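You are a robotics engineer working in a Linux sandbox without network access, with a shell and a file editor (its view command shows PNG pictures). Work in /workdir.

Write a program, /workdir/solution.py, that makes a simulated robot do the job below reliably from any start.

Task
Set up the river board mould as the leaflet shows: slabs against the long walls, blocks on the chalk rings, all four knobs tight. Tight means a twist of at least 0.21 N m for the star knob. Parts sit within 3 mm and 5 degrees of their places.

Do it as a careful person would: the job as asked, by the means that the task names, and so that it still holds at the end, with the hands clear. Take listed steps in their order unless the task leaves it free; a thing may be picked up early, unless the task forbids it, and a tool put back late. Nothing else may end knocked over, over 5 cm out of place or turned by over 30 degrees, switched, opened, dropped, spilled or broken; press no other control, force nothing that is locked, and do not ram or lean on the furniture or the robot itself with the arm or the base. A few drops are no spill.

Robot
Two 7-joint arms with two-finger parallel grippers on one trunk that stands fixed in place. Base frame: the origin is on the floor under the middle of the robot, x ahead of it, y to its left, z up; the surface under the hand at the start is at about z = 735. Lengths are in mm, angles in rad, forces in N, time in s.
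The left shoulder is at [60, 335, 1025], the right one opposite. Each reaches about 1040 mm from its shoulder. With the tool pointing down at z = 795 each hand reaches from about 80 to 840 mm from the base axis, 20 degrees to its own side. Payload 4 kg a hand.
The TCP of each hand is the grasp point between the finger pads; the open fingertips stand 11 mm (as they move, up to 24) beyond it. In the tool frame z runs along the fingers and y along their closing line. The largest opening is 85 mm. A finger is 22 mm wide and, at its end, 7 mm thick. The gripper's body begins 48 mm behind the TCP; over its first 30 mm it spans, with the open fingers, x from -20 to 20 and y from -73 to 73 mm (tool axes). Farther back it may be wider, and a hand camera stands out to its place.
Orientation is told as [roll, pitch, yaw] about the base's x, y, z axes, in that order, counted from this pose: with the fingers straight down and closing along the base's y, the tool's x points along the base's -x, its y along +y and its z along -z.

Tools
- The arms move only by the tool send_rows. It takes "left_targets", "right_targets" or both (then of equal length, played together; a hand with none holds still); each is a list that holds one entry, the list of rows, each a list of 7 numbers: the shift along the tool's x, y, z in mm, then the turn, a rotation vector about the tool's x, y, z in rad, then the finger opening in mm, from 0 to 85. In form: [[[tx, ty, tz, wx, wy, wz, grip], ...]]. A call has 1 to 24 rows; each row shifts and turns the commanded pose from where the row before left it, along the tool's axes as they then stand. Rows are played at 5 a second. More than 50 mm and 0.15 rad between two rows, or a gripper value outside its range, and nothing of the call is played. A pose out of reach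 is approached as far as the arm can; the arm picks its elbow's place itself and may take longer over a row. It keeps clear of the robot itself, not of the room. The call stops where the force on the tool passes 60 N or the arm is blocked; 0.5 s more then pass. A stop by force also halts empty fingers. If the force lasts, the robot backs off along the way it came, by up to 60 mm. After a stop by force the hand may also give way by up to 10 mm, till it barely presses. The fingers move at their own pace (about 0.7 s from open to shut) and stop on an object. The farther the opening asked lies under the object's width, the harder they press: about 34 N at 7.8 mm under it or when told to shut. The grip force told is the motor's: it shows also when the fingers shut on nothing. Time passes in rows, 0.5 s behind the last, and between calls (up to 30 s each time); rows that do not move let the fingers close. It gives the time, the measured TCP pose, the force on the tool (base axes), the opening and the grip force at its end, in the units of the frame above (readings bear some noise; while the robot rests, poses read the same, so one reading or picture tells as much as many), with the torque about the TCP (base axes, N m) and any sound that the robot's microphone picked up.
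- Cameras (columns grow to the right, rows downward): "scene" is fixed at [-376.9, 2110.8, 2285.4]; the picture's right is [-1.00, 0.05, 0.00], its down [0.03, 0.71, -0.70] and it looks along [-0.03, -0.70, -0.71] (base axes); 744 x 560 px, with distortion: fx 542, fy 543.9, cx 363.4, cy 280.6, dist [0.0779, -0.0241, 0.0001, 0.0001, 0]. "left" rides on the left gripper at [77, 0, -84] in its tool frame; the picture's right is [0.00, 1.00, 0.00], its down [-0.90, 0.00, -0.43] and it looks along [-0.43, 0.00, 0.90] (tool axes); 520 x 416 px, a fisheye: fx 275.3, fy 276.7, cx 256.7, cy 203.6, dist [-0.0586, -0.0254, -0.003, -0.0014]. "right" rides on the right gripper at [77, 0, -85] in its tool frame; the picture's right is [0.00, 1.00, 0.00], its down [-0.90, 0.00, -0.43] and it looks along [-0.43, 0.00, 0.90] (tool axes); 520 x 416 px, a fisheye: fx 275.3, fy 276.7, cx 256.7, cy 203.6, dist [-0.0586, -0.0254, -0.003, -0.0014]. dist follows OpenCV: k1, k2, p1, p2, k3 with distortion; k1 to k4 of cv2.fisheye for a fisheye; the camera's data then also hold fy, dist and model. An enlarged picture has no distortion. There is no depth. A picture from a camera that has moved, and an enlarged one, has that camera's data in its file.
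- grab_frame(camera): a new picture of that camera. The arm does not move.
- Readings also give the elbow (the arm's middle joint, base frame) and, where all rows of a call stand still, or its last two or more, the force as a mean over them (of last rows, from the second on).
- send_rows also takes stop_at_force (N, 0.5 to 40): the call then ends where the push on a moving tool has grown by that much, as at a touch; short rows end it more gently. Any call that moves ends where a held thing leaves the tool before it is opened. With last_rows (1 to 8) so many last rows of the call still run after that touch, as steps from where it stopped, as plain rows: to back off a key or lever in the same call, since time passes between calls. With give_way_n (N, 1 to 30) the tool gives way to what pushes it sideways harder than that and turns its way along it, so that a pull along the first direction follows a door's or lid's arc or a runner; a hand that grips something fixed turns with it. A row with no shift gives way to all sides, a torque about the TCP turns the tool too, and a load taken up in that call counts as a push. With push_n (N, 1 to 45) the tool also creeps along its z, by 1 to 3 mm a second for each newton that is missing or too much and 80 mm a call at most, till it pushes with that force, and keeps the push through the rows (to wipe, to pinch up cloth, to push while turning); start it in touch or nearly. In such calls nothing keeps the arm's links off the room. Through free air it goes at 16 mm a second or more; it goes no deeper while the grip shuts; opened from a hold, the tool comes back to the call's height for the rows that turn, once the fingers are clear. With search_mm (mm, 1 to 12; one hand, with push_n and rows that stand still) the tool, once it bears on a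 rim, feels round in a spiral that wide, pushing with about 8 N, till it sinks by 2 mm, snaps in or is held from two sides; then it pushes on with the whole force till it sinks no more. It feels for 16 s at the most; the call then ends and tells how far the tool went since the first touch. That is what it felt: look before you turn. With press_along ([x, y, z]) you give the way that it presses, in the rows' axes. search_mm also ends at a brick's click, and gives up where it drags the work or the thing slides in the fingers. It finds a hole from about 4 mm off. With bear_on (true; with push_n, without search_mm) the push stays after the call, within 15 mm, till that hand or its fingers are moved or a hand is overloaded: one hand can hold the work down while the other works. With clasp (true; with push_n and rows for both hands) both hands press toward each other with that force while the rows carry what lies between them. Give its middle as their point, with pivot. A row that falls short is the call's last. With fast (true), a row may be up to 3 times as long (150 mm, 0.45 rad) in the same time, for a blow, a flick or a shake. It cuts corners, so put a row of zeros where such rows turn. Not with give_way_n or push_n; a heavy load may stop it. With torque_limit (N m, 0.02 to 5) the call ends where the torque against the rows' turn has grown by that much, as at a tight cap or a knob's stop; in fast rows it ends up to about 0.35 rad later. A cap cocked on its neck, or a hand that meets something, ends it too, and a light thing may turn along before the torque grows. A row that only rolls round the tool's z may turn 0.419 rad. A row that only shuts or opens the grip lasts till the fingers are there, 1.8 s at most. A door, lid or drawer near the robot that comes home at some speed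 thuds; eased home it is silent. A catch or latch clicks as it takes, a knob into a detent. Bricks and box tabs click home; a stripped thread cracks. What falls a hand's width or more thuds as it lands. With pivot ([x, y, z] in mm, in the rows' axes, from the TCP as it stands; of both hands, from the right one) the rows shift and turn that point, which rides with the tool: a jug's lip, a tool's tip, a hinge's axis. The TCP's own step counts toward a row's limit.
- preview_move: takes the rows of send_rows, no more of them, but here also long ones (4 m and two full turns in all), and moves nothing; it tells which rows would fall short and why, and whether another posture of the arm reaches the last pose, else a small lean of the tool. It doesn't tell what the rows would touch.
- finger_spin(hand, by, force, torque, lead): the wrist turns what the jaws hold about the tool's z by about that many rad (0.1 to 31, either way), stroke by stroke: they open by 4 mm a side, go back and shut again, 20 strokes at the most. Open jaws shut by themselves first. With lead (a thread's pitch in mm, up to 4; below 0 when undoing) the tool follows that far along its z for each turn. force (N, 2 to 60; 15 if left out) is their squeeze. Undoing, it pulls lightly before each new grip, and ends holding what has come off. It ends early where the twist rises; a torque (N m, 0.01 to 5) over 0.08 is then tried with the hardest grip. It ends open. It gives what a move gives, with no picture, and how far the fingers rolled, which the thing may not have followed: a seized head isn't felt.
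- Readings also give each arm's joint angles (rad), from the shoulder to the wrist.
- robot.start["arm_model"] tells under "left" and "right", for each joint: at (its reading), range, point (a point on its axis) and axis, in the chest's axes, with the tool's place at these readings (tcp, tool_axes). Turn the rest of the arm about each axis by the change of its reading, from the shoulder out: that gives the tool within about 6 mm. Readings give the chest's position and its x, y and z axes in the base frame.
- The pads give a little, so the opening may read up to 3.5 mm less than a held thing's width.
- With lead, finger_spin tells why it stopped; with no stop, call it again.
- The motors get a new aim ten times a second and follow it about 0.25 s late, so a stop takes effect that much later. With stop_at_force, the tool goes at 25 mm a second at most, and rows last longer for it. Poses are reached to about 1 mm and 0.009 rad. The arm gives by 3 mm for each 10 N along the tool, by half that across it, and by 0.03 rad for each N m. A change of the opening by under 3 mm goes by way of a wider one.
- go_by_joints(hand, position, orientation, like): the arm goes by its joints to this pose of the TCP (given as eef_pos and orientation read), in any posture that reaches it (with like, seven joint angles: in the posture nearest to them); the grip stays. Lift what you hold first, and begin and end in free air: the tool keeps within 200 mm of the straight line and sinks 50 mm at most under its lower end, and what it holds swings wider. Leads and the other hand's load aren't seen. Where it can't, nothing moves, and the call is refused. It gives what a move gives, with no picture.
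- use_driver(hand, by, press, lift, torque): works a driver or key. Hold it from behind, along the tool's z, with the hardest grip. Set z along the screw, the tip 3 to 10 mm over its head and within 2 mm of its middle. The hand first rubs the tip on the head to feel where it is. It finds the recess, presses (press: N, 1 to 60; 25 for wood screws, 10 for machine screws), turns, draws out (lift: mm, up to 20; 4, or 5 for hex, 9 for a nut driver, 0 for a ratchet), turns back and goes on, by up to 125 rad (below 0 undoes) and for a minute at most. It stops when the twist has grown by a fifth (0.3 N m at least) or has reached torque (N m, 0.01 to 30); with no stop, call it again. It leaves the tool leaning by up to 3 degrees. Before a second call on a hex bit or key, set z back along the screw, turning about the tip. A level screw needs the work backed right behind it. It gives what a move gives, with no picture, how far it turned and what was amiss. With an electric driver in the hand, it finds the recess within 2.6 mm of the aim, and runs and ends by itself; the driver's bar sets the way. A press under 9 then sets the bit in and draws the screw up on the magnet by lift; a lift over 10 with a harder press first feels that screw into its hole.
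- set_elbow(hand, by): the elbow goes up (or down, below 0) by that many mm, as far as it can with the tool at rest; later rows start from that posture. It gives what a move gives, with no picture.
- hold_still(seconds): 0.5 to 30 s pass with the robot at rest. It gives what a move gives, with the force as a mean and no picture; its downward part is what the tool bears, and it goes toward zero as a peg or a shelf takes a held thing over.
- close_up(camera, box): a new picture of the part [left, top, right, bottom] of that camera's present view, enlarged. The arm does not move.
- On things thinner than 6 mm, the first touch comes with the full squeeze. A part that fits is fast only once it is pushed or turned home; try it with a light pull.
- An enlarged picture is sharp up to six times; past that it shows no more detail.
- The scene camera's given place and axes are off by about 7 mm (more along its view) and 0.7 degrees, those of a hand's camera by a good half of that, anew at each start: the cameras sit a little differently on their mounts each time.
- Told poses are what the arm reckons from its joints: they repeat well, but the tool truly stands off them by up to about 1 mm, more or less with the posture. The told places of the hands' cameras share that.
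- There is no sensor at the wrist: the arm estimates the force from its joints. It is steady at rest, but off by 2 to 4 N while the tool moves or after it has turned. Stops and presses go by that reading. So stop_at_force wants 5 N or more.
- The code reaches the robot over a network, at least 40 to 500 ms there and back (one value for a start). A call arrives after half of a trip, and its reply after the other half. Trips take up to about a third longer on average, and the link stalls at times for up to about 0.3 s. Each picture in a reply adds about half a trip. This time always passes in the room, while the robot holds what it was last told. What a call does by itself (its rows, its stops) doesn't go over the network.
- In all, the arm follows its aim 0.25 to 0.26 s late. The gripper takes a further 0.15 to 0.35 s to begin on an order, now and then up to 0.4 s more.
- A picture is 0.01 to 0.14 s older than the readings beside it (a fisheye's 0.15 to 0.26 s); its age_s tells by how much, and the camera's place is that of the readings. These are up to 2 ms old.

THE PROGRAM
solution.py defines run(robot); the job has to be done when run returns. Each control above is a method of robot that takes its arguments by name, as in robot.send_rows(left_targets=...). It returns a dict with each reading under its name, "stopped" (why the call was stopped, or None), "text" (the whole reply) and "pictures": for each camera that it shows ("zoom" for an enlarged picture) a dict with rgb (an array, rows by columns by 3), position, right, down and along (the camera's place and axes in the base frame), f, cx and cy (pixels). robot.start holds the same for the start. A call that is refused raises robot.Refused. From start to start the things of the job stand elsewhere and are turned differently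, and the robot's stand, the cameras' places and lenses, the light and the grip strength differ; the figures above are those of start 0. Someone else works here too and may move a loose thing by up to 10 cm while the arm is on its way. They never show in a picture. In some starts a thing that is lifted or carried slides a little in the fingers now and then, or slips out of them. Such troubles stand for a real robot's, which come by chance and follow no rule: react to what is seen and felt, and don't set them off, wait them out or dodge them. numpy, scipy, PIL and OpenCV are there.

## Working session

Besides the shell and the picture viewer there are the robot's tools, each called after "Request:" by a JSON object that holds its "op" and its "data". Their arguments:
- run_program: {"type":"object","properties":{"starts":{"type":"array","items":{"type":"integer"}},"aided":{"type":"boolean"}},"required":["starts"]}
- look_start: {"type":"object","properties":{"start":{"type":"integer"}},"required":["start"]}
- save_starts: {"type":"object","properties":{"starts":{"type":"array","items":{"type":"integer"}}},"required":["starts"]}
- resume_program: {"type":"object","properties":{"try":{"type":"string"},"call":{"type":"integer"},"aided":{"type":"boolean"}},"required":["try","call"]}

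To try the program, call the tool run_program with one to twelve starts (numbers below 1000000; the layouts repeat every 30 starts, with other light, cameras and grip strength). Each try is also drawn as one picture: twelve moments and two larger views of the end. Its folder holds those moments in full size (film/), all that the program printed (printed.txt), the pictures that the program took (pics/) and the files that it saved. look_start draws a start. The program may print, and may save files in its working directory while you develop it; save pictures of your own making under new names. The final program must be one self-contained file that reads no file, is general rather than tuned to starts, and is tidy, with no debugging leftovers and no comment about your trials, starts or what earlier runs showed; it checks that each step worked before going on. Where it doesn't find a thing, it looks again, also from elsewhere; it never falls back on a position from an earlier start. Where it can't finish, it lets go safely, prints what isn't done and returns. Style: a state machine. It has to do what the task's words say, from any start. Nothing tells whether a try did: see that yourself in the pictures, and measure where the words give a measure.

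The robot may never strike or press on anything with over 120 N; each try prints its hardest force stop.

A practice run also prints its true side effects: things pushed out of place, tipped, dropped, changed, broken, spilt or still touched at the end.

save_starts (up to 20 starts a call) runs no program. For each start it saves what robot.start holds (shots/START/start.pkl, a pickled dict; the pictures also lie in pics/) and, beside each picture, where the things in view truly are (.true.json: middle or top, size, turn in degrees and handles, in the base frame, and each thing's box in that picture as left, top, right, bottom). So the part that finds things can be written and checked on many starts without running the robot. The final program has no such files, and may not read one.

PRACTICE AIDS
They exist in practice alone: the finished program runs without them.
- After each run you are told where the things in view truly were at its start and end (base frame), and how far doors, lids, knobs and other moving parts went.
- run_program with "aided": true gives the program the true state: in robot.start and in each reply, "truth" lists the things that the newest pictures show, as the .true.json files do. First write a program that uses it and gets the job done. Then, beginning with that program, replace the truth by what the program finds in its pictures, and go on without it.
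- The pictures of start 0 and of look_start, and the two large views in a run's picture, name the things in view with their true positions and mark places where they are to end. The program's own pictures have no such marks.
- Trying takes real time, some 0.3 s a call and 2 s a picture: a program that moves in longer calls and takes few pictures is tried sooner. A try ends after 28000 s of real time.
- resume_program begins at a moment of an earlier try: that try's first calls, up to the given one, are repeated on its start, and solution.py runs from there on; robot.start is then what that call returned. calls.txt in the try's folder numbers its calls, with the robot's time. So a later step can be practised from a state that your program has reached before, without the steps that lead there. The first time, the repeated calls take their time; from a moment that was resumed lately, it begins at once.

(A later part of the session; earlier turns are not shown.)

Request:
{"op": "run_program", "data": {"starts": [144,145,146,147,148,149,151,152,163,167,169,170]}}

```text
start 144: the program ran to its end; ended at 1502 s after 649 calls; force stops 0; side effects: none; picture: runs/027_start144/film.png
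truly, at the start (base frame, mm): long mould wall middle [485.0, 124.0, 773.0], turned -3.0 degrees; short mould wall middle [440.0, 281.0, 773.0], turned -100.0 degrees; live-edge walnut slab middle [560.0, -282.0, 764.0], turned 0.0 degrees; clamp bar middle [560.0, 275.0, 758.0], turned 0.0 degrees; long mould wall middle [540.0, 175.0, 773.0], turned -180.0 degrees; short mould wall middle [608.0, 237.0, 773.0], turned 6.0 degrees; live-edge walnut slab middle [560.0, -362.0, 764.0], turned 0.0 degrees; clamp bar middle [463.0, -460.0, 754.0], turned -17.0 degrees; hold-down block middle [453.0, 74.0, 762.0], turned 137.0 degrees; hold-down block middle [450.0, -8.0, 762.0], turned -90.0 degrees; hold-down block middle [450.0, -66.0, 762.0], turned -90.0 degrees; hold-down block middle [450.0, -124.0, 762.0], turned -90.0 degrees; round spirit level middle [386.0, -312.0, 760.0], turned -47.0 degrees; star knob middle [388.0, 45.0, 763.0], turned -90.0 degrees; star knob middle [371.0, -9.0, 763.0], turned -101.0 degrees; star knob middle [397.0, -97.0, 763.0], turned -131.0 degrees
truly, at the end (base frame, mm): long mould wall middle [512.0, -55.0, 789.0], turned -91.0 degrees; short mould wall middle [581.0, 53.0, 789.0], turned 0.0 degrees; live-edge walnut slab middle [617.0, -54.0, 780.0], turned 90.0 degrees; clamp bar middle [581.0, 1.0, 814.0], turned 0.0 degrees; long mould wall middle [649.0, -55.0, 789.0], turned 90.0 degrees; short mould wall middle [580.0, -163.0, 789.0], turned 0.0 degrees; live-edge walnut slab middle [545.0, -54.0, 780.0], turned -91.0 degrees; clamp bar middle [582.0, -109.0, 814.0], turned 0.0 degrees; hold-down block middle [624.0, -110.0, 800.0], turned -95.0 degrees; hold-down block middle [539.0, -108.0, 800.0], turned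 -92.0 degrees; round spirit level middle [580.0, -207.0, 772.0], turned 91.0 degrees; star knob middle [649.0, -109.0, 829.0], turned -63.0 degrees; star knob middle [649.0, 1.0, 829.0], turned -56.0 degrees; blue work t-shirt middle [729.0, 452.0, 785.0], its own corners (two of the hem, then the upper outer ends) [[686.0, 353.0, 741.0], [704.0, 385.0, 740.0], [769.0, 355.0, 769.0], [754.0, 355.0, 743.0]], the middle of its top edge [750.0, 510.0, 818.0], 12% lying open; washing basket middle [735.0, 455.0, 777.0], turned -180.0 degrees; folded blue t-shirt middle [764.0, -624.0, 764.0], turned -89.0 degrees
1493 The mould is set up.
real 2142 cpu 91 calls 649 pics 159

start 145: the program ran to its end; ended at 906 s after 231 calls; force stops 0; side effects: none; picture: runs/027_start145/film.png
truly, at the start (base frame, mm): long mould wall middle [392.0, 141.0, 773.0], turned -1.0 degrees; short mould wall middle [339.0, 223.0, 773.0], turned 0.0 degrees; live-edge walnut slab middle [460.0, -282.0, 764.0], turned 0.0 degrees; clamp bar middle [326.0, 315.0, 754.0], turned -153.0 degrees; long mould wall middle [440.0, 175.0, 773.0], turned -180.0 degrees; short mould wall middle [501.0, 223.0, 773.0], turned 0.0 degrees; live-edge walnut slab middle [460.0, -362.0, 764.0], turned 0.0 degrees; clamp bar middle [460.0, -431.0, 758.0], turned 0.0 degrees; hold-down block middle [316.0, 51.0, 762.0], turned 51.0 degrees; hold-down block middle [367.0, 0.0, 762.0], turned 112.0 degrees; hold-down block middle [337.0, -69.0, 762.0], turned 94.0 degrees; hold-down block middle [350.0, -124.0, 762.0], turned -90.0 degrees; round spirit level middle [321.0, -314.0, 760.0], turned -36.0 degrees; star knob middle [260.0, 90.0, 763.0], turned -28.0 degrees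; star knob middle [236.0, 4.0, 749.0], turned 90.0 degrees; star knob middle [288.0, -87.0, 763.0], turned -90.0 degrees
truly, at the end (base frame, mm): long mould wall middle [393.0, 175.0, 761.0], turned -1.0 degrees; short mould wall middle [278.0, 5.0, 773.0], turned -89.0 degrees; live-edge walnut slab middle [460.0, -282.0, 764.0], turned 0.0 degrees; clamp bar middle [326.0, 315.0, 754.0], turned -153.0 degrees; long mould wall middle [379.0, 128.0, 761.0], turned -2.0 degrees; short mould wall middle [379.0, 234.0, 773.0], turned 0.0 degrees; live-edge walnut slab middle [460.0, -362.0, 764.0], turned 0.0 degrees; clamp bar middle [460.0, -431.0, 758.0], turned 0.0 degrees; hold-down block middle [316.0, 51.0, 762.0], turned 51.0 degrees; hold-down block middle [367.0, 0.0, 762.0], turned 112.0 degrees; hold-down block middle [337.0, -69.0, 762.0], turned 94.0 degrees; hold-down block middle [350.0, -124.0, 762.0], turned -90.0 degrees; round spirit level middle [321.0, -314.0, 760.0], turned -36.0 degrees; star knob middle [269.0, 93.0, 766.0], turned -13.0 degrees; star knob middle [236.0, 4.0, 749.0], turned 90.0 degrees; star knob middle [288.0, -87.0, 763.0], turned -90.0 degrees
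240 GRASP: the fingers did not close on a long wall
890 Not done: near long wall, far long wall, right short wall, left short wall, near slab, far slab, near right bl
real 1880 cpu 826 calls 231 pics 97

start 146: the program ran to its end; ended at 1623 s after 759 calls; force stops 0; side effects: none; picture: runs/027_start146/film.png
truly, at the start (base frame, mm): long mould wall middle [440.0, 125.0, 773.0], turned -180.0 degrees; short mould wall middle [339.0, 223.0, 773.0], turned 0.0 degrees; live-edge walnut slab middle [460.0, -282.0, 764.0], turned 0.0 degrees; clamp bar middle [373.0, 329.0, 753.0], turned 136.0 degrees; long mould wall middle [440.0, 175.0, 773.0], turned -180.0 degrees; short mould wall middle [501.0, 223.0, 773.0], turned 0.0 degrees; live-edge walnut slab middle [460.0, -362.0, 764.0], turned 0.0 degrees; clamp bar middle [500.0, -437.0, 758.0], turned 174.0 degrees; hold-down block middle [339.0, 85.0, 762.0], turned -23.0 degrees; hold-down block middle [350.0, -8.0, 762.0], turned -90.0 degrees; hold-down block middle [350.0, -66.0, 762.0], turned -90.0 degrees; hold-down block middle [350.0, -124.0, 762.0], turned -90.0 degrees; round spirit level middle [308.0, -354.0, 760.0], turned 18.0 degrees; star knob middle [270.0, 106.0, 763.0], turned 78.0 degrees; star knob middle [292.0, -6.0, 763.0], turned -20.0 degrees; star knob middle [303.0, -77.0, 763.0], turned -117.0 degrees
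truly, at the end (base frame, mm): long mould wall middle [409.0, -58.0, 789.0], turned -90.0 degrees; short mould wall middle [478.0, -165.0, 789.0], turned -180.0 degrees; live-edge walnut slab middle [442.0, -57.0, 780.0], turned -90.0 degrees; clamp bar middle [479.0, -2.0, 814.0], turned 180.0 degrees; long mould wall middle [547.0, -56.0, 789.0], turned 90.0 degrees; short mould wall middle [480.0, 51.0, 789.0], turned 0.0 degrees; live-edge walnut slab middle [515.0, -56.0, 780.0], turned 90.0 degrees; clamp bar middle [478.0, -112.0, 814.0], turned 180.0 degrees; hold-down block middle [521.0, -111.0, 800.0], turned -91.0 degrees; hold-down block middle [437.0, -112.0, 800.0], turned -91.0 degrees; hold-down block middle [437.0, -2.0, 800.0], turned -83.0 degrees; round spirit level middle [478.0, -210.0, 772.0], turned -133.0 degrees; star knob middle [546.0, -112.0, 829.0], turned 109.0 degrees; star knob middle [410.0, -112.0, 829.0], turned -23.0 degrees; star knob middle [410.0, -2.0, 829.0], turned -76.0 degrees; star knob middle [546.0, -2.0, 829.0], turned -129.0 degrees
274 INSERT: the short wall did not go down
1615 The mould is set up.
real 2392 cpu 167 calls 759 pics 186

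start 147: the program ran to its end; ended at 1672 s after 723 calls; force stops 0; side effects: none; picture: runs/027_start147/film.png
truly, at the start (base frame, mm): long mould wall middle [440.0, 125.0, 773.0], turned -180.0 degrees; short mould wall middle [348.0, 271.0, 773.0], turned 95.0 degrees; live-edge walnut slab middle [460.0, -282.0, 764.0], turned 0.0 degrees; clamp bar middle [554.0, 317.0, 740.0], turned 179.0 degrees; long mould wall middle [440.0, 175.0, 773.0], turned -180.0 degrees; short mould wall middle [552.0, 224.0, 773.0], turned 163.0 degrees; live-edge walnut slab middle [460.0, -362.0, 764.0], turned 0.0 degrees; clamp bar middle [434.0, -433.0, 758.0], turned -1.0 degrees; hold-down block middle [366.0, 58.0, 762.0], turned -25.0 degrees; hold-down block middle [350.0, -8.0, 762.0], turned -90.0 degrees; hold-down block middle [332.0, -55.0, 762.0], turned 131.0 degrees; hold-down block middle [360.0, -127.0, 762.0], turned -44.0 degrees; round spirit level middle [317.0, -251.0, 760.0], turned -91.0 degrees; star knob middle [288.0, 45.0, 763.0], turned -90.0 degrees; star knob middle [270.0, -13.0, 763.0], turned -170.0 degrees; star knob middle [288.0, -87.0, 763.0], turned -90.0 degrees
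truly, at the end (base frame, mm): long mould wall middle [409.0, -51.0, 789.0], turned -90.0 degrees; short mould wall middle [478.0, -159.0, 789.0], turned -180.0 degrees; live-edge walnut slab middle [515.0, -51.0, 780.0], turned 90.0 degrees; clamp bar middle [478.0, 3.0, 814.0], turned -180.0 degrees; long mould wall middle [547.0, -51.0, 789.0], turned 90.0 degrees; short mould wall middle [478.0, 56.0, 789.0], turned -180.0 degrees; live-edge walnut slab middle [441.0, -52.0, 780.0], turned -90.0 degrees; clamp bar middle [478.0, -107.0, 814.0], turned 0.0 degrees; hold-down block middle [520.0, 4.0, 800.0], turned -28.0 degrees; hold-down block middle [520.0, -106.0, 800.0], turned -92.0 degrees; hold-down block middle [436.0, 3.0, 800.0], turned 117.0 degrees; hold-down block middle [436.0, -106.0, 800.0], turned -48.0 degrees; round spirit level middle [478.0, -204.0, 772.0], turned 74.0 degrees; star knob middle [410.0, -107.0, 829.0], turned -83.0 degrees; star knob middle [410.0, 3.0, 829.0], turned -140.0 degrees; star knob middle [546.0, 3.0, 829.0], turned -61.0 degrees
1663 The mould is set up.
real 2345 cpu 131 calls 723 pics 186

start 148: the program ran to its end; ended at 1327 s after 680 calls; force stops 0; side effects: none; picture: runs/027_start148/film.png
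truly, at the start (base frame, mm): long mould wall middle [540.0, 225.0, 773.0], turned 180.0 degrees; short mould wall middle [439.0, 323.0, 773.0], turned 0.0 degrees; live-edge walnut slab middle [560.0, -182.0, 764.0], turned 0.0 degrees; clamp bar middle [508.0, 436.0, 752.0], turned -65.0 degrees; long mould wall middle [540.0, 275.0, 773.0], turned 180.0 degrees; short mould wall middle [601.0, 323.0, 773.0], turned 0.0 degrees; live-edge walnut slab middle [560.0, -262.0, 764.0], turned 0.0 degrees; clamp bar middle [560.0, -331.0, 758.0], turned 0.0 degrees; hold-down block middle [450.0, 150.0, 762.0], turned -90.0 degrees; hold-down block middle [450.0, 92.0, 762.0], turned -90.0 degrees; hold-down block middle [450.0, 34.0, 762.0], turned -90.0 degrees; hold-down block middle [450.0, -24.0, 762.0], turned -90.0 degrees; round spirit level middle [363.0, 195.0, 760.0], turned -127.0 degrees; star knob middle [388.0, 145.0, 763.0], turned -90.0 degrees; star knob middle [388.0, 79.0, 763.0], turned -90.0 degrees; star knob middle [420.0, -81.0, 763.0], turned 8.0 degrees
truly, at the end (base frame, mm): long mould wall middle [649.0, 45.0, 789.0], turned 89.0 degrees; short mould wall middle [580.0, -63.0, 789.0], turned 0.0 degrees; live-edge walnut slab middle [543.0, 47.0, 780.0], turned -91.0 degrees; clamp bar middle [581.0, 101.0, 814.0], turned -1.0 degrees; long mould wall middle [511.0, 46.0, 789.0], turned -91.0 degrees; short mould wall middle [583.0, 154.0, 789.0], turned 0.0 degrees; live-edge walnut slab middle [616.0, 46.0, 780.0], turned 89.0 degrees; clamp bar middle [579.0, -10.0, 814.0], turned -1.0 degrees; hold-down block middle [621.0, -10.0, 800.0], turned -90.0 degrees; hold-down block middle [538.0, -9.0, 800.0], turned -93.0 degrees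; round spirit level middle [577.0, -107.0, 772.0], turned 113.0 degrees; star knob middle [511.0, -8.0, 829.0], turned -122.0 degrees; star knob middle [512.0, 102.0, 829.0], turned 12.0 degrees; star knob middle [648.0, 100.0, 829.0], turned 22.0 degrees; star knob middle [647.0, -10.0, 829.0], turned -118.0 degrees; blue work t-shirt middle [729.0, 551.0, 785.0], its own corners (two of the hem, then the upper outer ends) [[686.0, 453.0, 741.0], [705.0, 485.0, 740.0], [769.0, 455.0, 769.0], [754.0, 455.0, 743.0]], the middle of its top edge [751.0, 610.0, 818.0], 12% lying open
1320 The mould is set up.
real 2061 cpu 123 calls 680 pics 170

start 149: the program ran to its end; ended at 1517 s after 678 calls; force stops 0; side effects: none; picture: runs/027_start149/film.png
truly, at the start (base frame, mm): long mould wall middle [590.0, 175.0, 773.0], turned -180.0 degrees; short mould wall middle [489.0, 273.0, 773.0], turned 0.0 degrees; live-edge walnut slab middle [610.0, -232.0, 764.0], turned 0.0 degrees; clamp bar middle [610.0, 325.0, 758.0], turned 0.0 degrees; long mould wall middle [590.0, 225.0, 773.0], turned -180.0 degrees; short mould wall middle [651.0, 273.0, 773.0], turned 0.0 degrees; live-edge walnut slab middle [610.0, -312.0, 764.0], turned 0.0 degrees; clamp bar middle [610.0, -381.0, 758.0], turned 0.0 degrees; hold-down block middle [508.0, 131.0, 762.0], turned 71.0 degrees; hold-down block middle [500.0, 42.0, 762.0], turned -90.0 degrees; hold-down block middle [492.0, 1.0, 762.0], turned 28.0 degrees; hold-down block middle [500.0, -74.0, 762.0], turned -90.0 degrees; round spirit level middle [432.0, -271.0, 760.0], turned 48.0 degrees; star knob middle [449.0, 111.0, 763.0], turned -159.0 degrees; star knob middle [456.0, 48.0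, 763.0], turned 1.0 degrees; star knob middle [438.0, -37.0, 763.0], turned -90.0 degrees
truly, at the end (base frame, mm): long mould wall middle [698.0, -4.0, 789.0], turned 90.0 degrees; short mould wall middle [631.0, -114.0, 789.0], turned 1.0 degrees; live-edge walnut slab middle [592.0, -5.0, 780.0], turned -90.0 degrees; clamp bar middle [630.0, 49.0, 814.0], turned 0.0 degrees; long mould wall middle [560.0, -6.0, 789.0], turned -90.0 degrees; short mould wall middle [630.0, 102.0, 789.0], turned 1.0 degrees; live-edge walnut slab middle [666.0, -4.0, 780.0], turned 90.0 degrees; clamp bar middle [629.0, -61.0, 814.0], turned 0.0 degrees; hold-down block middle [587.0, 51.0, 800.0], turned 68.0 degrees; hold-down block middle [671.0, 51.0, 800.0], turned -43.0 degrees; hold-down block middle [672.0, -59.0, 800.0], turned -12.0 degrees; round spirit level middle [629.0, -158.0, 772.0], turned -141.0 degrees; star knob middle [561.0, -60.0, 829.0], turned -170.0 degrees; star knob middle [561.0, 50.0, 829.0], turned 78.0 degrees; star knob middle [697.0, 50.0, 829.0], turned -36.0 degrees; star knob middle [697.0, -60.0, 829.0], turned -109.0 degrees
1508 The mould is set up.
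real 2196 cpu 124 calls 678 pics 168

start 151: the program ran to its end; ended at 1563 s after 705 calls; force stops 0; side effects: none; picture: runs/027_start151/film.png
truly, at the start (base frame, mm): long mould wall middle [490.0, 175.0, 773.0], turned -180.0 degrees; short mould wall middle [360.0, 334.0, 773.0], turned -96.0 degrees; live-edge walnut slab middle [510.0, -232.0, 764.0], turned 0.0 degrees; clamp bar middle [552.0, 331.0, 758.0], turned 161.0 degrees; long mould wall middle [490.0, 225.0, 773.0], turned -180.0 degrees; short mould wall middle [551.0, 273.0, 773.0], turned 0.0 degrees; live-edge walnut slab middle [510.0, -312.0, 764.0], turned 0.0 degrees; clamp bar middle [510.0, -381.0, 758.0], turned 0.0 degrees; hold-down block middle [402.0, 116.0, 762.0], turned -39.0 degrees; hold-down block middle [400.0, 42.0, 762.0], turned -90.0 degrees; hold-down block middle [374.0, -15.0, 762.0], turned -1.0 degrees; hold-down block middle [400.0, -74.0, 762.0], turned -90.0 degrees; round spirit level middle [348.0, -173.0, 760.0], turned 32.0 degrees; star knob middle [317.0, 134.0, 763.0], turned 66.0 degrees; star knob middle [289.0, 1.0, 749.0], turned 110.0 degrees; star knob middle [313.0, -45.0, 763.0], turned 76.0 degrees
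truly, at the end (base frame, mm): long mould wall middle [598.0, -3.0, 789.0], turned 90.0 degrees; short mould wall middle [531.0, -112.0, 789.0], turned -180.0 degrees; live-edge walnut slab middle [493.0, -4.0, 780.0], turned -90.0 degrees; clamp bar middle [529.0, 51.0, 814.0], turned 0.0 degrees; long mould wall middle [461.0, -4.0, 789.0], turned -90.0 degrees; short mould wall middle [531.0, 104.0, 789.0], turned 0.0 degrees; live-edge walnut slab middle [566.0, -2.0, 780.0], turned 90.0 degrees; clamp bar middle [530.0, -59.0, 814.0], turned 1.0 degrees; hold-down block middle [572.0, -57.0, 800.0], turned -40.0 degrees; hold-down block middle [488.0, -58.0, 800.0], turned -90.0 degrees; hold-down block middle [572.0, 52.0, 800.0], turned -4.0 degrees; hold-down block middle [487.0, 52.0, 800.0], turned -93.0 degrees; round spirit level middle [530.0, -156.0, 772.0], turned -157.0 degrees; star knob middle [597.0, 52.0, 829.0], turned 68.0 degrees; star knob middle [597.0, -58.0, 829.0], turned -62.0 degrees; star knob middle [461.0, 51.0, 829.0], turned -52.0 degrees
335 CARRY: the arm was stopped on its way
1555 The mould is set up.
real 2229 cpu 150 calls 705 pics 178

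start 152: the program ran to its end; ended at 1597 s after 693 calls; force stops 0; side effects: none; picture: runs/027_start152/film.png
truly, at the start (base frame, mm): long mould wall middle [548.0, 188.0, 773.0], turned 1.0 degrees; short mould wall middle [481.0, 311.0, 773.0], turned 101.0 degrees; live-edge walnut slab middle [610.0, -232.0, 764.0], turned 0.0 degrees; clamp bar middle [610.0, 325.0, 758.0], turned 0.0 degrees; long mould wall middle [590.0, 225.0, 773.0], turned -180.0 degrees; short mould wall middle [651.0, 273.0, 773.0], turned 0.0 degrees; live-edge walnut slab middle [610.0, -312.0, 764.0], turned 0.0 degrees; clamp bar middle [527.0, -428.0, 753.0], turned -49.0 degrees; hold-down block middle [467.0, 137.0, 762.0], turned 83.0 degrees; hold-down block middle [480.0, 71.0, 762.0], turned -6.0 degrees; hold-down block middle [500.0, -16.0, 762.0], turned -90.0 degrees; hold-down block middle [506.0, -62.0, 762.0], turned -69.0 degrees; round spirit level middle [436.0, -213.0, 760.0], turned 143.0 degrees; star knob middle [384.0, 150.0, 749.0], turned -91.0 degrees; star knob middle [415.0, 16.0, 763.0], turned -9.0 degrees; star knob middle [438.0, -37.0, 763.0], turned -90.0 degrees
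truly, at the end (base frame, mm): long mould wall middle [561.0, -5.0, 789.0], turned -91.0 degrees; short mould wall middle [630.0, 102.0, 789.0], turned 180.0 degrees; live-edge walnut slab middle [593.0, -6.0, 780.0], turned -91.0 degrees; clamp bar middle [629.0, 49.0, 814.0], turned 0.0 degrees; long mould wall middle [698.0, -6.0, 789.0], turned 90.0 degrees; short mould wall middle [630.0, -114.0, 789.0], turned 0.0 degrees; live-edge walnut slab middle [665.0, -6.0, 780.0], turned 90.0 degrees; clamp bar middle [630.0, -62.0, 814.0], turned 0.0 degrees; hold-down block middle [671.0, 49.0, 800.0], turned 172.0 degrees; hold-down block middle [671.0, -60.0, 800.0], turned -96.0 degrees; hold-down block middle [589.0, 50.0, 800.0], turned -42.0 degrees; round spirit level middle [628.0, -158.0, 772.0], turned -73.0 degrees; star knob middle [697.0, 49.0, 829.0], turned -101.0 degrees; star knob middle [561.0, -61.0, 829.0], turned 129.0 degrees; star knob middle [561.0, 49.0, 829.0], turned -39.0 degrees; star knob middle [697.0, -61.0, 829.0], turned -59.0 degrees
1588 The mould is set up.
real 2335 cpu 131 calls 693 pics 171

start 163: the program ran to its end; ended at 1687 s after 694 calls; force stops 0; side effects: none; picture: runs/027_start163/film.png
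truly, at the start (base frame, mm): long mould wall middle [490.0, 225.0, 773.0], turned -180.0 degrees; short mould wall middle [389.0, 323.0, 773.0], turned 0.0 degrees; live-edge walnut slab middle [510.0, -182.0, 764.0], turned 0.0 degrees; clamp bar middle [420.0, 440.0, 751.0], turned -138.0 degrees; long mould wall middle [490.0, 275.0, 773.0], turned -180.0 degrees; short mould wall middle [551.0, 323.0, 773.0], turned 0.0 degrees; live-edge walnut slab middle [510.0, -262.0, 764.0], turned 0.0 degrees; clamp bar middle [510.0, -331.0, 758.0], turned 0.0 degrees; hold-down block middle [400.0, 150.0, 762.0], turned -90.0 degrees; hold-down block middle [391.0, 86.0, 762.0], turned 9.0 degrees; hold-down block middle [400.0, 34.0, 762.0], turned -90.0 degrees; hold-down block middle [396.0, -93.0, 762.0], turned 41.0 degrees; round spirit level middle [293.0, 36.0, 751.0], turned 18.0 degrees; star knob middle [317.0, 190.0, 763.0], turned -7.0 degrees; star knob middle [345.0, 120.0, 763.0], turned -172.0 degrees; star knob middle [356.0, 4.0, 763.0], turned -172.0 degrees
truly, at the end (base frame, mm): long mould wall middle [597.0, 46.0, 789.0], turned 90.0 degrees; short mould wall middle [528.0, -63.0, 789.0], turned 0.0 degrees; live-edge walnut slab middle [491.0, 46.0, 780.0], turned -90.0 degrees; clamp bar middle [529.0, 101.0, 814.0], turned 180.0 degrees; long mould wall middle [459.0, 46.0, 789.0], turned -90.0 degrees; short mould wall middle [529.0, 154.0, 789.0], turned 0.0 degrees; live-edge walnut slab middle [565.0, 46.0, 780.0], turned 90.0 degrees; clamp bar middle [529.0, -9.0, 814.0], turned 0.0 degrees; hold-down block middle [486.0, -8.0, 800.0], turned -92.0 degrees; hold-down block middle [571.0, -9.0, 800.0], turned 42.0 degrees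; round spirit level middle [528.0, -106.0, 772.0], turned 98.0 degrees; star knob middle [596.0, -9.0, 829.0], turned 1.0 degrees; star knob middle [460.0, 102.0, 829.0], turned -160.0 degrees; star knob middle [460.0, -8.0, 829.0], turned -45.0 degrees; star knob middle [596.0, 101.0, 829.0], turned 125.0 degrees; blue work t-shirt middle [679.0, 551.0, 785.0], its own corners (two of the hem, then the upper outer ends) [[636.0, 453.0, 741.0], [655.0, 485.0, 740.0], [719.0, 455.0, 769.0], [704.0, 455.0, 743.0]], the middle of its top edge [701.0, 610.0, 818.0], 12% lying open
1678 The mould is set up.
real 2409 cpu 124 calls 694 pics 173

start 167: the program ran to its end; ended at 1933 s after 934 calls; force stops 0; side effects: none; picture: runs/027_start167/film.png
truly, at the start (base frame, mm): long mould wall middle [640.0, 125.0, 773.0], turned -180.0 degrees; short mould wall middle [539.0, 223.0, 773.0], turned 0.0 degrees; live-edge walnut slab middle [660.0, -282.0, 764.0], turned 0.0 degrees; clamp bar middle [538.0, 317.0, 754.0], turned 142.0 degrees; long mould wall middle [640.0, 175.0, 773.0], turned -180.0 degrees; short mould wall middle [701.0, 223.0, 773.0], turned 0.0 degrees; live-edge walnut slab middle [660.0, -362.0, 764.0], turned 0.0 degrees; clamp bar middle [660.0, -431.0, 758.0], turned 0.0 degrees; hold-down block middle [524.0, 57.0, 762.0], turned -69.0 degrees; hold-down block middle [550.0, -8.0, 762.0], turned -90.0 degrees; hold-down block middle [523.0, -80.0, 762.0], turned 65.0 degrees; hold-down block middle [550.0, -124.0, 762.0], turned -90.0 degrees; round spirit level middle [499.0, -302.0, 760.0], turned -113.0 degrees; star knob middle [457.0, 51.0, 763.0], turned -100.0 degrees; star knob middle [488.0,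 -21.0, 763.0], turned -90.0 degrees; star knob middle [433.0, -129.0, 749.0], turned -103.0 degrees
truly, at the end (base frame, mm): long mould wall middle [748.0, -54.0, 789.0], turned 91.0 degrees; short mould wall middle [679.0, 53.0, 789.0], turned 0.0 degrees; live-edge walnut slab middle [716.0, -55.0, 780.0], turned 91.0 degrees; clamp bar middle [680.0, 0.0, 814.0], turned 180.0 degrees; long mould wall middle [611.0, -55.0, 789.0], turned -90.0 degrees; short mould wall middle [680.0, -163.0, 789.0], turned 1.0 degrees; live-edge walnut slab middle [643.0, -54.0, 780.0], turned -90.0 degrees; clamp bar middle [681.0, -110.0, 814.0], turned 0.0 degrees; hold-down block middle [723.0, -110.0, 800.0], turned -62.0 degrees; hold-down block middle [637.0, -108.0, 800.0], turned -96.0 degrees; round spirit level middle [680.0, -207.0, 772.0], turned 34.0 degrees; star knob middle [748.0, -110.0, 829.0], turned -142.0 degrees; star knob middle [612.0, 1.0, 829.0], turned -57.0 degrees; star knob middle [748.0, 0.0, 829.0], turned 41.0 degrees; star knob middle [612.0, -109.0, 829.0], turned 113.0 degrees; blue work t-shirt middle [829.0, 452.0, 785.0], its own corners (two of the hem, then the upper outer ends) [[786.0, 353.0, 741.0], [804.0, 385.0, 740.0], [869.0, 355.0, 769.0], [854.0, 355.0, 743.0]], the middle of its top edge [850.0, 510.0, 818.0], 12% lying open
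679 GRASP: the fingers did not close on a clamp bar
1831 CHECK_KNOB: a knob binds before it is down
1925 The mould is set up.
real 2691 cpu 163 calls 934 pics 183

start 169: the program ran to its end; ended at 1476 s after 703 calls; force stops 0; side effects: none; picture: runs/027_start169/film.png
truly, at the start (base frame, mm): long mould wall middle [490.0, 175.0, 773.0], turned -180.0 degrees; short mould wall middle [443.0, 315.0, 773.0], turned -107.0 degrees; live-edge walnut slab middle [510.0, -232.0, 764.0], turned 0.0 degrees; clamp bar middle [625.0, 330.0, 758.0], turned -165.0 degrees; long mould wall middle [490.0, 225.0, 773.0], turned -180.0 degrees; short mould wall middle [551.0, 273.0, 773.0], turned 0.0 degrees; live-edge walnut slab middle [562.0, -326.0, 764.0], turned 179.0 degrees; clamp bar middle [412.0, -388.0, 758.0], turned 173.0 degrees; hold-down block middle [395.0, 86.0, 762.0], turned 34.0 degrees; hold-down block middle [400.0, 42.0, 762.0], turned -90.0 degrees; hold-down block middle [398.0, 4.0, 762.0], turned 80.0 degrees; hold-down block middle [400.0, -74.0, 762.0], turned -90.0 degrees; round spirit level middle [287.0, -228.0, 751.0], turned 86.0 degrees; star knob middle [334.0, 146.0, 763.0], turned -175.0 degrees; star knob middle [323.0, 45.0, 763.0], turned 66.0 degrees; star knob middle [338.0, -37.0, 763.0], turned -90.0 degrees
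truly, at the end (base frame, mm): long mould wall middle [600.0, -2.0, 789.0], turned 89.0 degrees; short mould wall middle [534.0, 107.0, 789.0], turned 0.0 degrees; live-edge walnut slab middle [496.0, 0.0, 780.0], turned -90.0 degrees; clamp bar middle [532.0, 53.0, 814.0], turned 180.0 degrees; long mould wall middle [463.0, -1.0, 789.0], turned -90.0 degrees; short mould wall middle [531.0, -110.0, 789.0], turned 0.0 degrees; live-edge walnut slab middle [568.0, -1.0, 780.0], turned 89.0 degrees; clamp bar middle [531.0, -55.0, 814.0], turned 180.0 degrees; hold-down block middle [491.0, -55.0, 800.0], turned 62.0 degrees; hold-down block middle [574.0, -56.0, 800.0], turned -89.0 degrees; hold-down block middle [575.0, 53.0, 800.0], turned 29.0 degrees; round spirit level middle [529.0, -153.0, 772.0], turned -113.0 degrees; star knob middle [599.0, -57.0, 829.0], turned 175.0 degrees; star knob middle [464.0, 55.0, 829.0], turned 119.0 degrees; star knob middle [463.0, -55.0, 829.0], turned -71.0 degrees; star knob middle [600.0, 53.0, 829.0], turned -53.0 degrees
1468 The mould is set up.
real 2110 cpu 94 calls 703 pics 178

start 170: the program ran to its end; ended at 1714 s after 742 calls; force stops 0; side effects: none; picture: runs/027_start170/film.png
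truly, at the start (base frame, mm): long mould wall middle [540.0, 175.0, 773.0], turned -180.0 degrees; short mould wall middle [467.0, 311.0, 773.0], turned -4.0 degrees; live-edge walnut slab middle [560.0, -232.0, 764.0], turned 0.0 degrees; clamp bar middle [475.0, 387.0, 740.0], turned 8.0 degrees; long mould wall middle [540.0, 225.0, 773.0], turned -180.0 degrees; short mould wall middle [601.0, 273.0, 773.0], turned 0.0 degrees; live-edge walnut slab middle [560.0, -312.0, 764.0], turned 0.0 degrees; clamp bar middle [560.0, -381.0, 758.0], turned 0.0 degrees; hold-down block middle [464.0, 123.0, 762.0], turned 112.0 degrees; hold-down block middle [450.0, 42.0, 762.0], turned -90.0 degrees; hold-down block middle [450.0, -16.0, 762.0], turned -90.0 degrees; hold-down block middle [434.0, -64.0, 762.0], turned -72.0 degrees; round spirit level middle [401.0, -159.0, 760.0], turned -46.0 degrees; star knob middle [391.0, 110.0, 763.0], turned 126.0 degrees; star knob middle [329.0, 33.0, 749.0], turned -78.0 degrees; star knob middle [373.0, -106.0, 763.0], turned 96.0 degrees
truly, at the end (base frame, mm): long mould wall middle [649.0, -4.0, 789.0], turned 90.0 degrees; short mould wall middle [580.0, -113.0, 789.0], turned 0.0 degrees; live-edge walnut slab middle [543.0, -5.0, 780.0], turned -90.0 degrees; clamp bar middle [581.0, 51.0, 814.0], turned -1.0 degrees; long mould wall middle [511.0, -4.0, 789.0], turned -90.0 degrees; short mould wall middle [581.0, 104.0, 789.0], turned 0.0 degrees; live-edge walnut slab middle [616.0, -4.0, 780.0], turned 90.0 degrees; clamp bar middle [579.0, -59.0, 814.0], turned 0.0 degrees; hold-down block middle [623.0, -59.0, 800.0], turned 117.0 degrees; hold-down block middle [537.0, -60.0, 800.0], turned -91.0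 degrees; hold-down block middle [538.0, 51.0, 800.0], turned -103.0 degrees; hold-down block middle [623.0, 51.0, 800.0], turned -72.0 degrees; round spirit level middle [579.0, -157.0, 772.0], turned 102.0 degrees; star knob middle [512.0, 51.0, 829.0], turned -58.0 degrees; star knob middle [648.0, -60.0, 829.0], turned -122.0 degrees; star knob middle [512.0, -59.0, 829.0], turned -129.0 degrees
1706 The mould is set up.
real 2358 cpu 231 calls 742 pics 187
```

```bash
cd /workdir && cat st.py | head -30; python st.py 027_start145 0 400 | cut -c1-210 | head -70
```

```text
import sys,re
run,a,b=sys.argv[1],int(sys.argv[2]),int(sys.argv[3]);o=[];n=0
for l in open(f'/workdir/runs/{run}/out.txt'):
    m=re.match(r'== (\w+) #(\d+)',l)
    if m:
        n=int(m.group(2))
        if a<=n<=b and m.group(1) in ('SEARCH','SURVEY','HAND_OVER','PUT_ASIDE','SET_DOWN','DRAG','FIND_MOULD','INSPECT','FINISH'): o.append(f'{m.group(1)}#{n}')
        last=m.group(1)
    elif a<=n<=b:
        if l.startswith('!!'): o.append('!!'+l[3:70].strip())
        m=re.match(r'   plan (.*?) \[(.*?)\].* (left|right) cost (\S+).* lean (\S+) roll (\S+) open \S+ (.*)',l)
        if m and last=='APPROACH': o.append(f'\n#{n} {m[1]} {m[3][0]} c{m[4]} L{m[5]}'+(f' R{m[6]}' if m[6]!='0' else '')+' >'+m[7].replace(m[1],'').strip())
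print(' '.join(o))

#47 long wall l c3.0 L0 >far PUT_ASIDE#58 SET_DOWN#59 SEARCH#65 
#79 long wall l c2.7 L0 >near !!GRASP: the fingers did not close on a long wall 
#87 long wall r c3.5 L0 >near SEARCH#90 
#104 short wall r c0.5 L0 >None SET_DOWN#112 SEARCH#118 SEARCH#132 
#146 short wall l c0.4 L0 >None SET_DOWN#154 SEARCH#160 SEARCH#174 SEARCH#188 SEARCH#202 SEARCH#216 FINISH#230 !!Not done: near long wall, far long wall, right short wall, left sho
```

View /workdir/runs/027_start145/film.png

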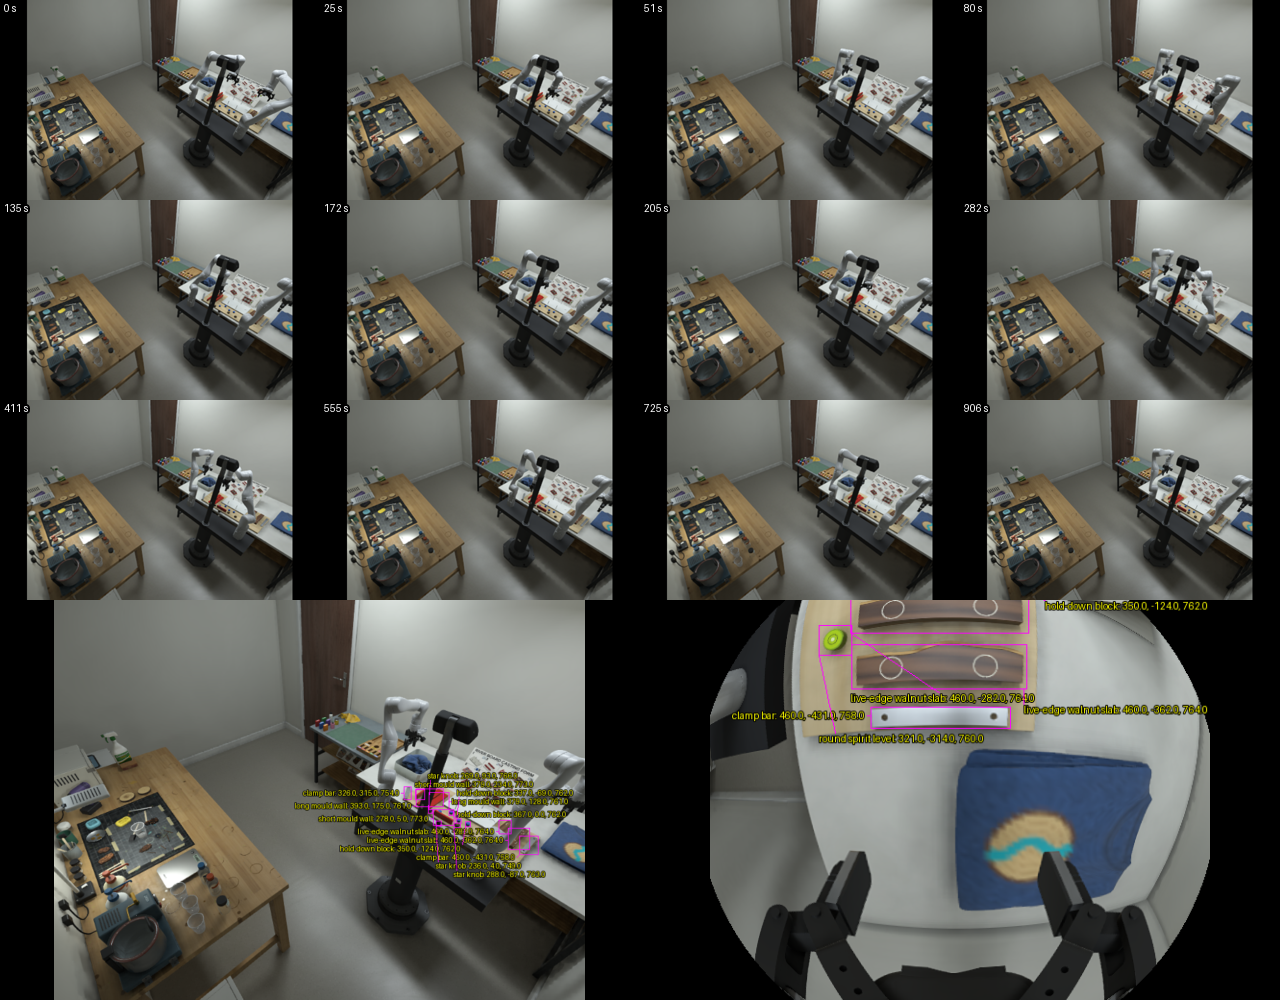

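```bash
cd /workdir && cat lg.py | head -20; python lg.py 027_start145 44 104 | cut -c1-230 | head -120
```

```text
import sys,re
run,a,b=sys.argv[1],int(sys.argv[2]),int(sys.argv[3]);mode=sys.argv[4] if len(sys.argv)>4 else ''
n=0
for l in open(f'/workdir/runs/{run}/out.txt'):
    m=re.match(r'( #|== \w+ #)(\d+)',l)
    if m: n=int(m.group(2))
    if a<=n<=b:
        if l.startswith('   cpu') and float(l.split()[1])<2: continue
        if l.startswith('     err') and mode!='e': continue
        if mode=='s' and l.startswith((' #',' view')): continue
        if mode!='q': l=re.sub(r' q \[.*?\]','',l)
        if mode!='m': l=re.sub(r' M \[.*?\]','',l)
        print(re.sub(r' +',' ',l.rstrip())[:260])
 #44 92.1 go<travel r [510.9, -405.7, 969.2] [0.002, 0.0, -1.569] F [-1.3, -0.9, 0.9] gap 85.2 0.0
 view 22 look_from<look_from_station r fisheye
 #46 94.5 go<travel r [372.5, -336.4, 969.7] [0.004, 0.0, -1.571] F [0.4, -0.5, -0.5] gap 85.2 0.0
 view 23 look_from<look_from_station r fisheye
 plate [480.33 -55.47 769. ] yaw 0.6 up [ 0. -0. 100.]
 part long wall [438.59 175.99 773. ] yaw -179.9 up [ 0. 0. 100.] 0.65
 part long wall [390.34 141.49 771.96] yaw -1.4 up [ 0.51 0.62 100. ] 0.66
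 part short wall [336.23 223.67 773. ] yaw 0.5 up [ -0. -0. 100.] 0.79
 part short wall [499.46 224.09 773. ] yaw -0.3 up [ 0. -0. 100.] 0.79
 part slab [ 460.21 -364.32 764. ] yaw 0.7 up [ -0. -0. 100.] 0.58
 part slab [ 459.09 -282.85 764. ] yaw -0.1 up [ 0. -0. 100.] 0.55
 part block [314.41 52.56 762. ] yaw -2.6 up [ 0. -0. 100.] 0.82
 part block [335.63 -67.55 762. ] yaw 2.5 up [ 0. -0. 100.] 0.65
 part block [365.57 1.54 762. ] yaw 0.3 up [ 0. -0. 100.] 0.57
 part block [ 351.05 -125.92 762. ] yaw -24.8 up [ 0. 0. 100.] 0.56
 part clamp bar [324.8 315.8 754.03] yaw 27.8 up [ 5.14 21.55 97.52] 0.70
 part clamp bar [ 460.99 -431.76 758. ] yaw -179.5 up [ 0. 0. 100.] 0.61
 part knob [286.91 -86.03 763. ] yaw 31.5 up [ 0. -0. 100.] 0.49
 part knob [ 286.84 -177.54 763. ] yaw -11.5 up [ -0. 0. 100.] 0.45
 part spirit level [ 320.8 -314.7 760.5] yaw -1.7 up [ -0. -0. 100.] 0.52
 cpu 130.3
== CHOOSE #47 t 94
 plan long wall [438.59 175.99 773. ] yaw -179.9 up [ 0. 0. 100.] r0.65 left cost 3.5 hold [-15. 0. 17.3] lean 0 roll 0 open 16/22/28 far long wall
== APPROACH #47 t 94
 #48 128.1 go<travel r [480.4, -470.0, 999.0] [0.004, 0.0, -1.569] F [0.9, 0.6, -0.8] gap 85.2 0.2
 #49 133.7 go<travel l [452.8, 175.3, 836.6] [0.0, 0.0, 3.138] F [4.6, 0.4, 0.4] gap 22.4 0.1
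 view 24 look_at<approach l fisheye
 plan long wall [438.5 175.99 773. ] yaw -179.9 up [ -0. 0. 100.] r0.87 left cost 3.0 hold [-15. 0. 17.3] lean 0 roll 0 open 16/22/28 far long wall
== GRASP #50 t 134
 #51 135.3 go<settle l [452.7, 175.3, 836.5] [0.0, 0.0, -3.136] F [4.3, 0.5, 1.6] gap 22.4 0.0
 #52 136.3 go<settle l [453.4, 176.3, 836.4] [0.0, 0.0, -3.136] F [4.2, 1.0, 2.5] gap 22.4 0.1
 #53 139.2 grasp<<module> l [453.7, 176.0, 789.8] [0.0, 0.0, 3.138] F [0.0, 0.6, 0.2] gap 22.4 0.1
 #54 140.7 grip<grasp l [453.6, 175.9, 789.9] [0.0, 0.0, 3.138] F [0.0, -0.4, 1.6] gap 15.9 27.9
 view 25 look_at<grasp l fisheye
 #56 143.0 go<grasp l [453.4, 176.2, 820.1] [0.0, 0.0, 3.138] F [-0.1, 0.3, -2.7] gap 15.9 27.8
 long wall [-39.5 232.47 4.01] yaw 179.3 up [ -0.04 -0.07 100. ] r0.87 None | plate [480.33 -55.47 769. ] yaw 0.6 up [ 0
== CARRY #56 t 143
 #57 148.1 go<travel l [547.9, -70.0, 935.0] [-0.002, 0.0, 1.581] F [-0.9, 0.7, -3.2] gap 15.9 27.6
 long wall [-39.5 232.47 4.01] yaw 179.3 up [ -0.04 -0.07 100. ] r0.87 None | plate [480.33 -55.47 769. ] yaw 0.6 up [ 0
== ALIGN #57 t 148
 view 26 align<<module> l fisheye
 held SLID shift [-0.08 1.17 3.49] turn [0.04 1.77 0.09] r0.95
 long wall [ 66.9 0.11 145.63] yaw 90.0 up [-0.34 3.13 99.95] r0.95 None | plate [480.33 -55.47 769. ] yaw 0.6 up [ 0
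== PUT_ASIDE #58 t 148
 long wall [ 66.9 0.11 145.63] yaw 90.0 up [-0.34 3.13 99.95] r0.95 None | plate [480.33 -55.47 769. ] yaw 0.6 up [ 0
== CARRY #58 t 148
 #59 153.9 go<travel l [363.2, 105.3, 935.1] [0.0, 0.0, 0.005] F [-2.3, -0.3, -4.6] gap 15.9 27.6
 long wall [ 66.9 0.11 145.63] yaw 90.0 up [-0.34 3.13 99.95] r0.95 None | plate [480.33 -55.47 769. ] yaw 0.6 up [ 0
== SET_DOWN #59 t 154
 #60 159.4 sink<set_down l [362.8, 105.1, 814.8] [0.002, 0.0, 0.003] F [0.0, 0.6, -0.1] gap 15.9 28.0
 #61 161.5 sink<set_down l [363.8, 104.9, 805.0] [0.0, 0.004, 0.005] F [0.3, 0.0, 0.5] gap 15.9 28.0 stopped in row 6 (left hand): the force on the tool changed by as much as was asked; the commanded pose now lies on the row's lin
 #62 162.8 press<set_down l [364.0, 104.7, 804.9] [0.0, 0.002, 0.005] F [-1.7, 1.0, 9.2] gap 15.9 28.0
 long wall [-100.13 161.72 3.99] yaw -0.5 up [ -0. 0. 100.] r0.95 None | plate [480.33 -55.47 769. ] yaw 0.6 up [ 0
== RELEASE #62 t 163
 #63 164.8 grip<release l [364.0, 104.7, 805.0] [0.0, 0.002, 0.004] F [0.2, 0.5, -0.5] gap 26.4 0.0
 #64 167.2 go<rise l [363.4, 104.9, 869.8] [0.0, 0.002, 0.004] F [-0.8, 0.8, -1.9] gap 26.4 0.1
 long wall [-100.13 161.72 3.99] yaw -0.5 up [ -0. 0. 100.] r0.95 None | plate [480.33 -55.47 769. ] yaw 0.6 up [ 0
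== CHECK #64 t 167
 view 27 look_at<check l fisheye
 long wall [-100.13 161.72 3.99] yaw -0.5 up [ -0. 0. 100.] r0.95 None | plate [480.33 -55.47 769. ] yaw 0.6 up [ 0
== SEARCH #65 t 167
 #66 171.8 go<travel l [398.4, 139.7, 960.4] [-0.004, 0.0, 1.04] F [0.9, 0.1, 0.1] gap 85.2 0.1
 view 28 look_from<look_round l fisheye
 #68 177.6 go<travel l [339.4, 111.6, 959.6] [0.0, -0.002, 2.963] F [2.7, -1.3, 1.2] gap 85.2 0.0
 view 29 look_from<look_round l fisheye
 #70 183.3 go<travel l [386.1, 66.1, 959.9] [0.002, 0.002, -1.4] F [0.3, 1.3, 0.2] gap 85.2 0.1
 view 30 look_from<look_round l fisheye
 #72 189.2 go<travel l [407.6, 185.9, 984.4] [-0.002, -0.002, -0.873] F [-0.1, 0.2, -0.2] gap 85.2 0.0
 view 31 look_from<look_round l fisheye
 #74 194.4 go<travel l [401.7, 124.4, 984.6] [-0.002, -0.002, -2.44] F [1.2, 0.0, 2.2] gap 85.2 0.0
 view 32 look_from<look_round l fisheye
 #76 199.6 go<travel l [397.6, 82.5, 984.3] [-0.002, 0.0, 2.273] F [1.8, -0.1, 1.4] gap 85.2 0.1
 view 33 look_from<look_round l fisheye
 #78 204.8 go<travel l [356.0, 85.8, 984.5] [0.0, 0.0, 0.696] F [0.9, -0.6, 0.0] gap 85.2 0.1
 view 34 look_from<look_round l fisheye
 plate [480.33 -55.47 769. ] yaw 0.6 up [ 0. -0. 100.]
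 part long wall [390.34 141.49 771.96] yaw -1.4 up [ 0.51 0.62 100. ] 0.66
 part short wall [336.23 223.67 773. ] yaw 0.5 up [ -0. -0. 100.] 0.79
 part short wall [499.46 224.09 773. ] yaw -0.3 up [ 0. -0. 100.] 0.79
 part slab [ 460.21 -364.32 764. ] yaw 0.7 up [ -0. -0. 100.] 0.58
 part slab [ 459.09 -282.85 764. ] yaw -0.1 up [ 0. -0. 100.] 0.55
 part block [314.41 52.56 762. ] yaw -2.6 up [ 0. -0. 100.] 0.82
 part block [335.63 -67.55 762. ] yaw 2.5 up [ 0. -0. 100.] 0.65
 part block [365.57 1.54 762. ] yaw 0.3 up [ 0. -0. 100.] 0.57
 part block [ 351.05 -125.92 762. ] yaw -24.8 up [ 0. 0. 100.] 0.56
 part clamp bar [324.8 315.8 754.03] yaw 27.8 up [ 5.14 21.55 97.52] 0.70
 part clamp bar [ 460.99 -431.76 758. ] yaw -179.5 up [ 0. 0. 100.] 0.61
 part knob [286.91 -86.03 763. ] yaw 31.5 up [ 0. -0. 100.] 0.49
 part knob [ 286.84 -177.54 763. ] yaw -11.5 up [ -0. 0. 100.] 0.45
 part spirit level [ 320.8 -314.7 760.5] yaw -1.7 up [ -0. -0. 100.] 0.52
 part long wall [390.95 172.32 761. ] yaw 178.8 up [ 2.11 99.98 -0. ] 0.65
 cpu 24.5
== CHOOSE #79 t 205
 plan long wall [390.34 141.49 771.96] yaw -1.4 up [ 0.51 0.62 100. ] r0.66 left cost 1.5 hold [ 0. 0. 26.3] lean 0 roll 0 open 16/32/28 near long wall
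== APPROACH #79 t 205
 #80 233.5 go<travel l [390.1, 141.9, 835.3] [0.007, -0.011, 3.115] F [2.7, 0.1, 2.6] gap 31.6 0.1
 #81 234.7 go<travel l [390.4, 141.8, 835.8] [0.007, -0.009, 3.115] F [2.5, -0.7, 2.8] gap 31.6 0.0
 view 35 look_at<approach l fisheye
 plan long wall [390.96 144.04 773. ] yaw -1.3 up [ 0. 0. 100.] r0.44 left cost 2.7 hold [ 0. 0. 26.3] lean 0 roll 0 open 16/32/28 near long wall
== GRASP #82 t 235
 #83 236.2 go<settle l [390.8, 144.1, 835.4] [0.0, -0.004, 3.115] F [3.3, 0.1, 2.3] gap 31.6 0.1
 #84 238.8 grasp<<module> l [391.0, 144.5, 799.6] [0.0, -0.004, 3.115] F [-1.1, -0.6, -0.4] gap 31.6 0.1
 #85 240.3 grip<grasp l [390.8, 144.4, 799.0] [0.0, 0.004, 3.123] F [-0.6, -0.1, -0.6] gap 3.6 0.1
!! GRASP: the fingers did not close on a long wall
 long wall [-87.21 200.46 3.99] yaw -2.0 up [ -0. 0. 100.] r0.44 None | plate [480.33 -55.47 769. ] yaw 0.6 up [ 0
== RECOVER #85 t 240
 #86 241.2 grip<recover l [390.9, 144.4, 799.2] [0.0, 0.004, 3.123] F [-0.2, -0.1, -1.0] gap 3.6 0.1
 #87 243.8 go<rise l [390.6, 144.5, 894.1] [0.0, 0.004, 3.123] F [-0.6, -0.3, -0.8] gap 3.6 0.1
 long wall [-87.21 200.46 3.99] yaw -2.0 up [ -0. 0. 100.] r0.44 None | plate [480.33 -55.47 769. ] yaw 0.6 up [ 0
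== CHOOSE #87 t 244
 plan long wall [390.96 144.04 773. ] yaw -1.3 up [ 0. 0. 100.] r0.44 right cost 3.5 hold [ 0. 0. 26.3] lean 0 roll 0 open 16/32/28 near long wall
== APPROACH #87 t 244
 #88 248.5 go<travel l [479.8, 469.9, 999.7] [0.0, 0.003, 1.569] F [-1.6, -1.6, -3.0] gap 3.6 0.0
 #89 254.7 go<travel r [390.9, 143.8, 834.7] [0.002, 0.002, -0.026] F [1.8, 2.0, 1.1] gap 32.0 0.1
 view 36 look_at<approach r fisheye
 plan long wall [390.96 144.04 773. ] yaw -1.3 up [ 0. 0. 100.] r0.44 right cost 3.5 hold [ 0. 0. 26.3] lean 0 roll 0 open 16/32/28 near long wall
== SEARCH #90 t 255
 #91 259.3 go<travel r [410.9, 109.3, 959.8] [0.0, -0.002, -1.045] F [0.2, -0.3, -1.1] gap 85.2 0.1
 view 37 look_from<look_round r fisheye
 #93 265.1 go<travel r [351.8, 137.6, 959.6] [0.005, 0.002, -2.967] F [0.9, 0.0, 1.1] gap 85.2 0.1
```

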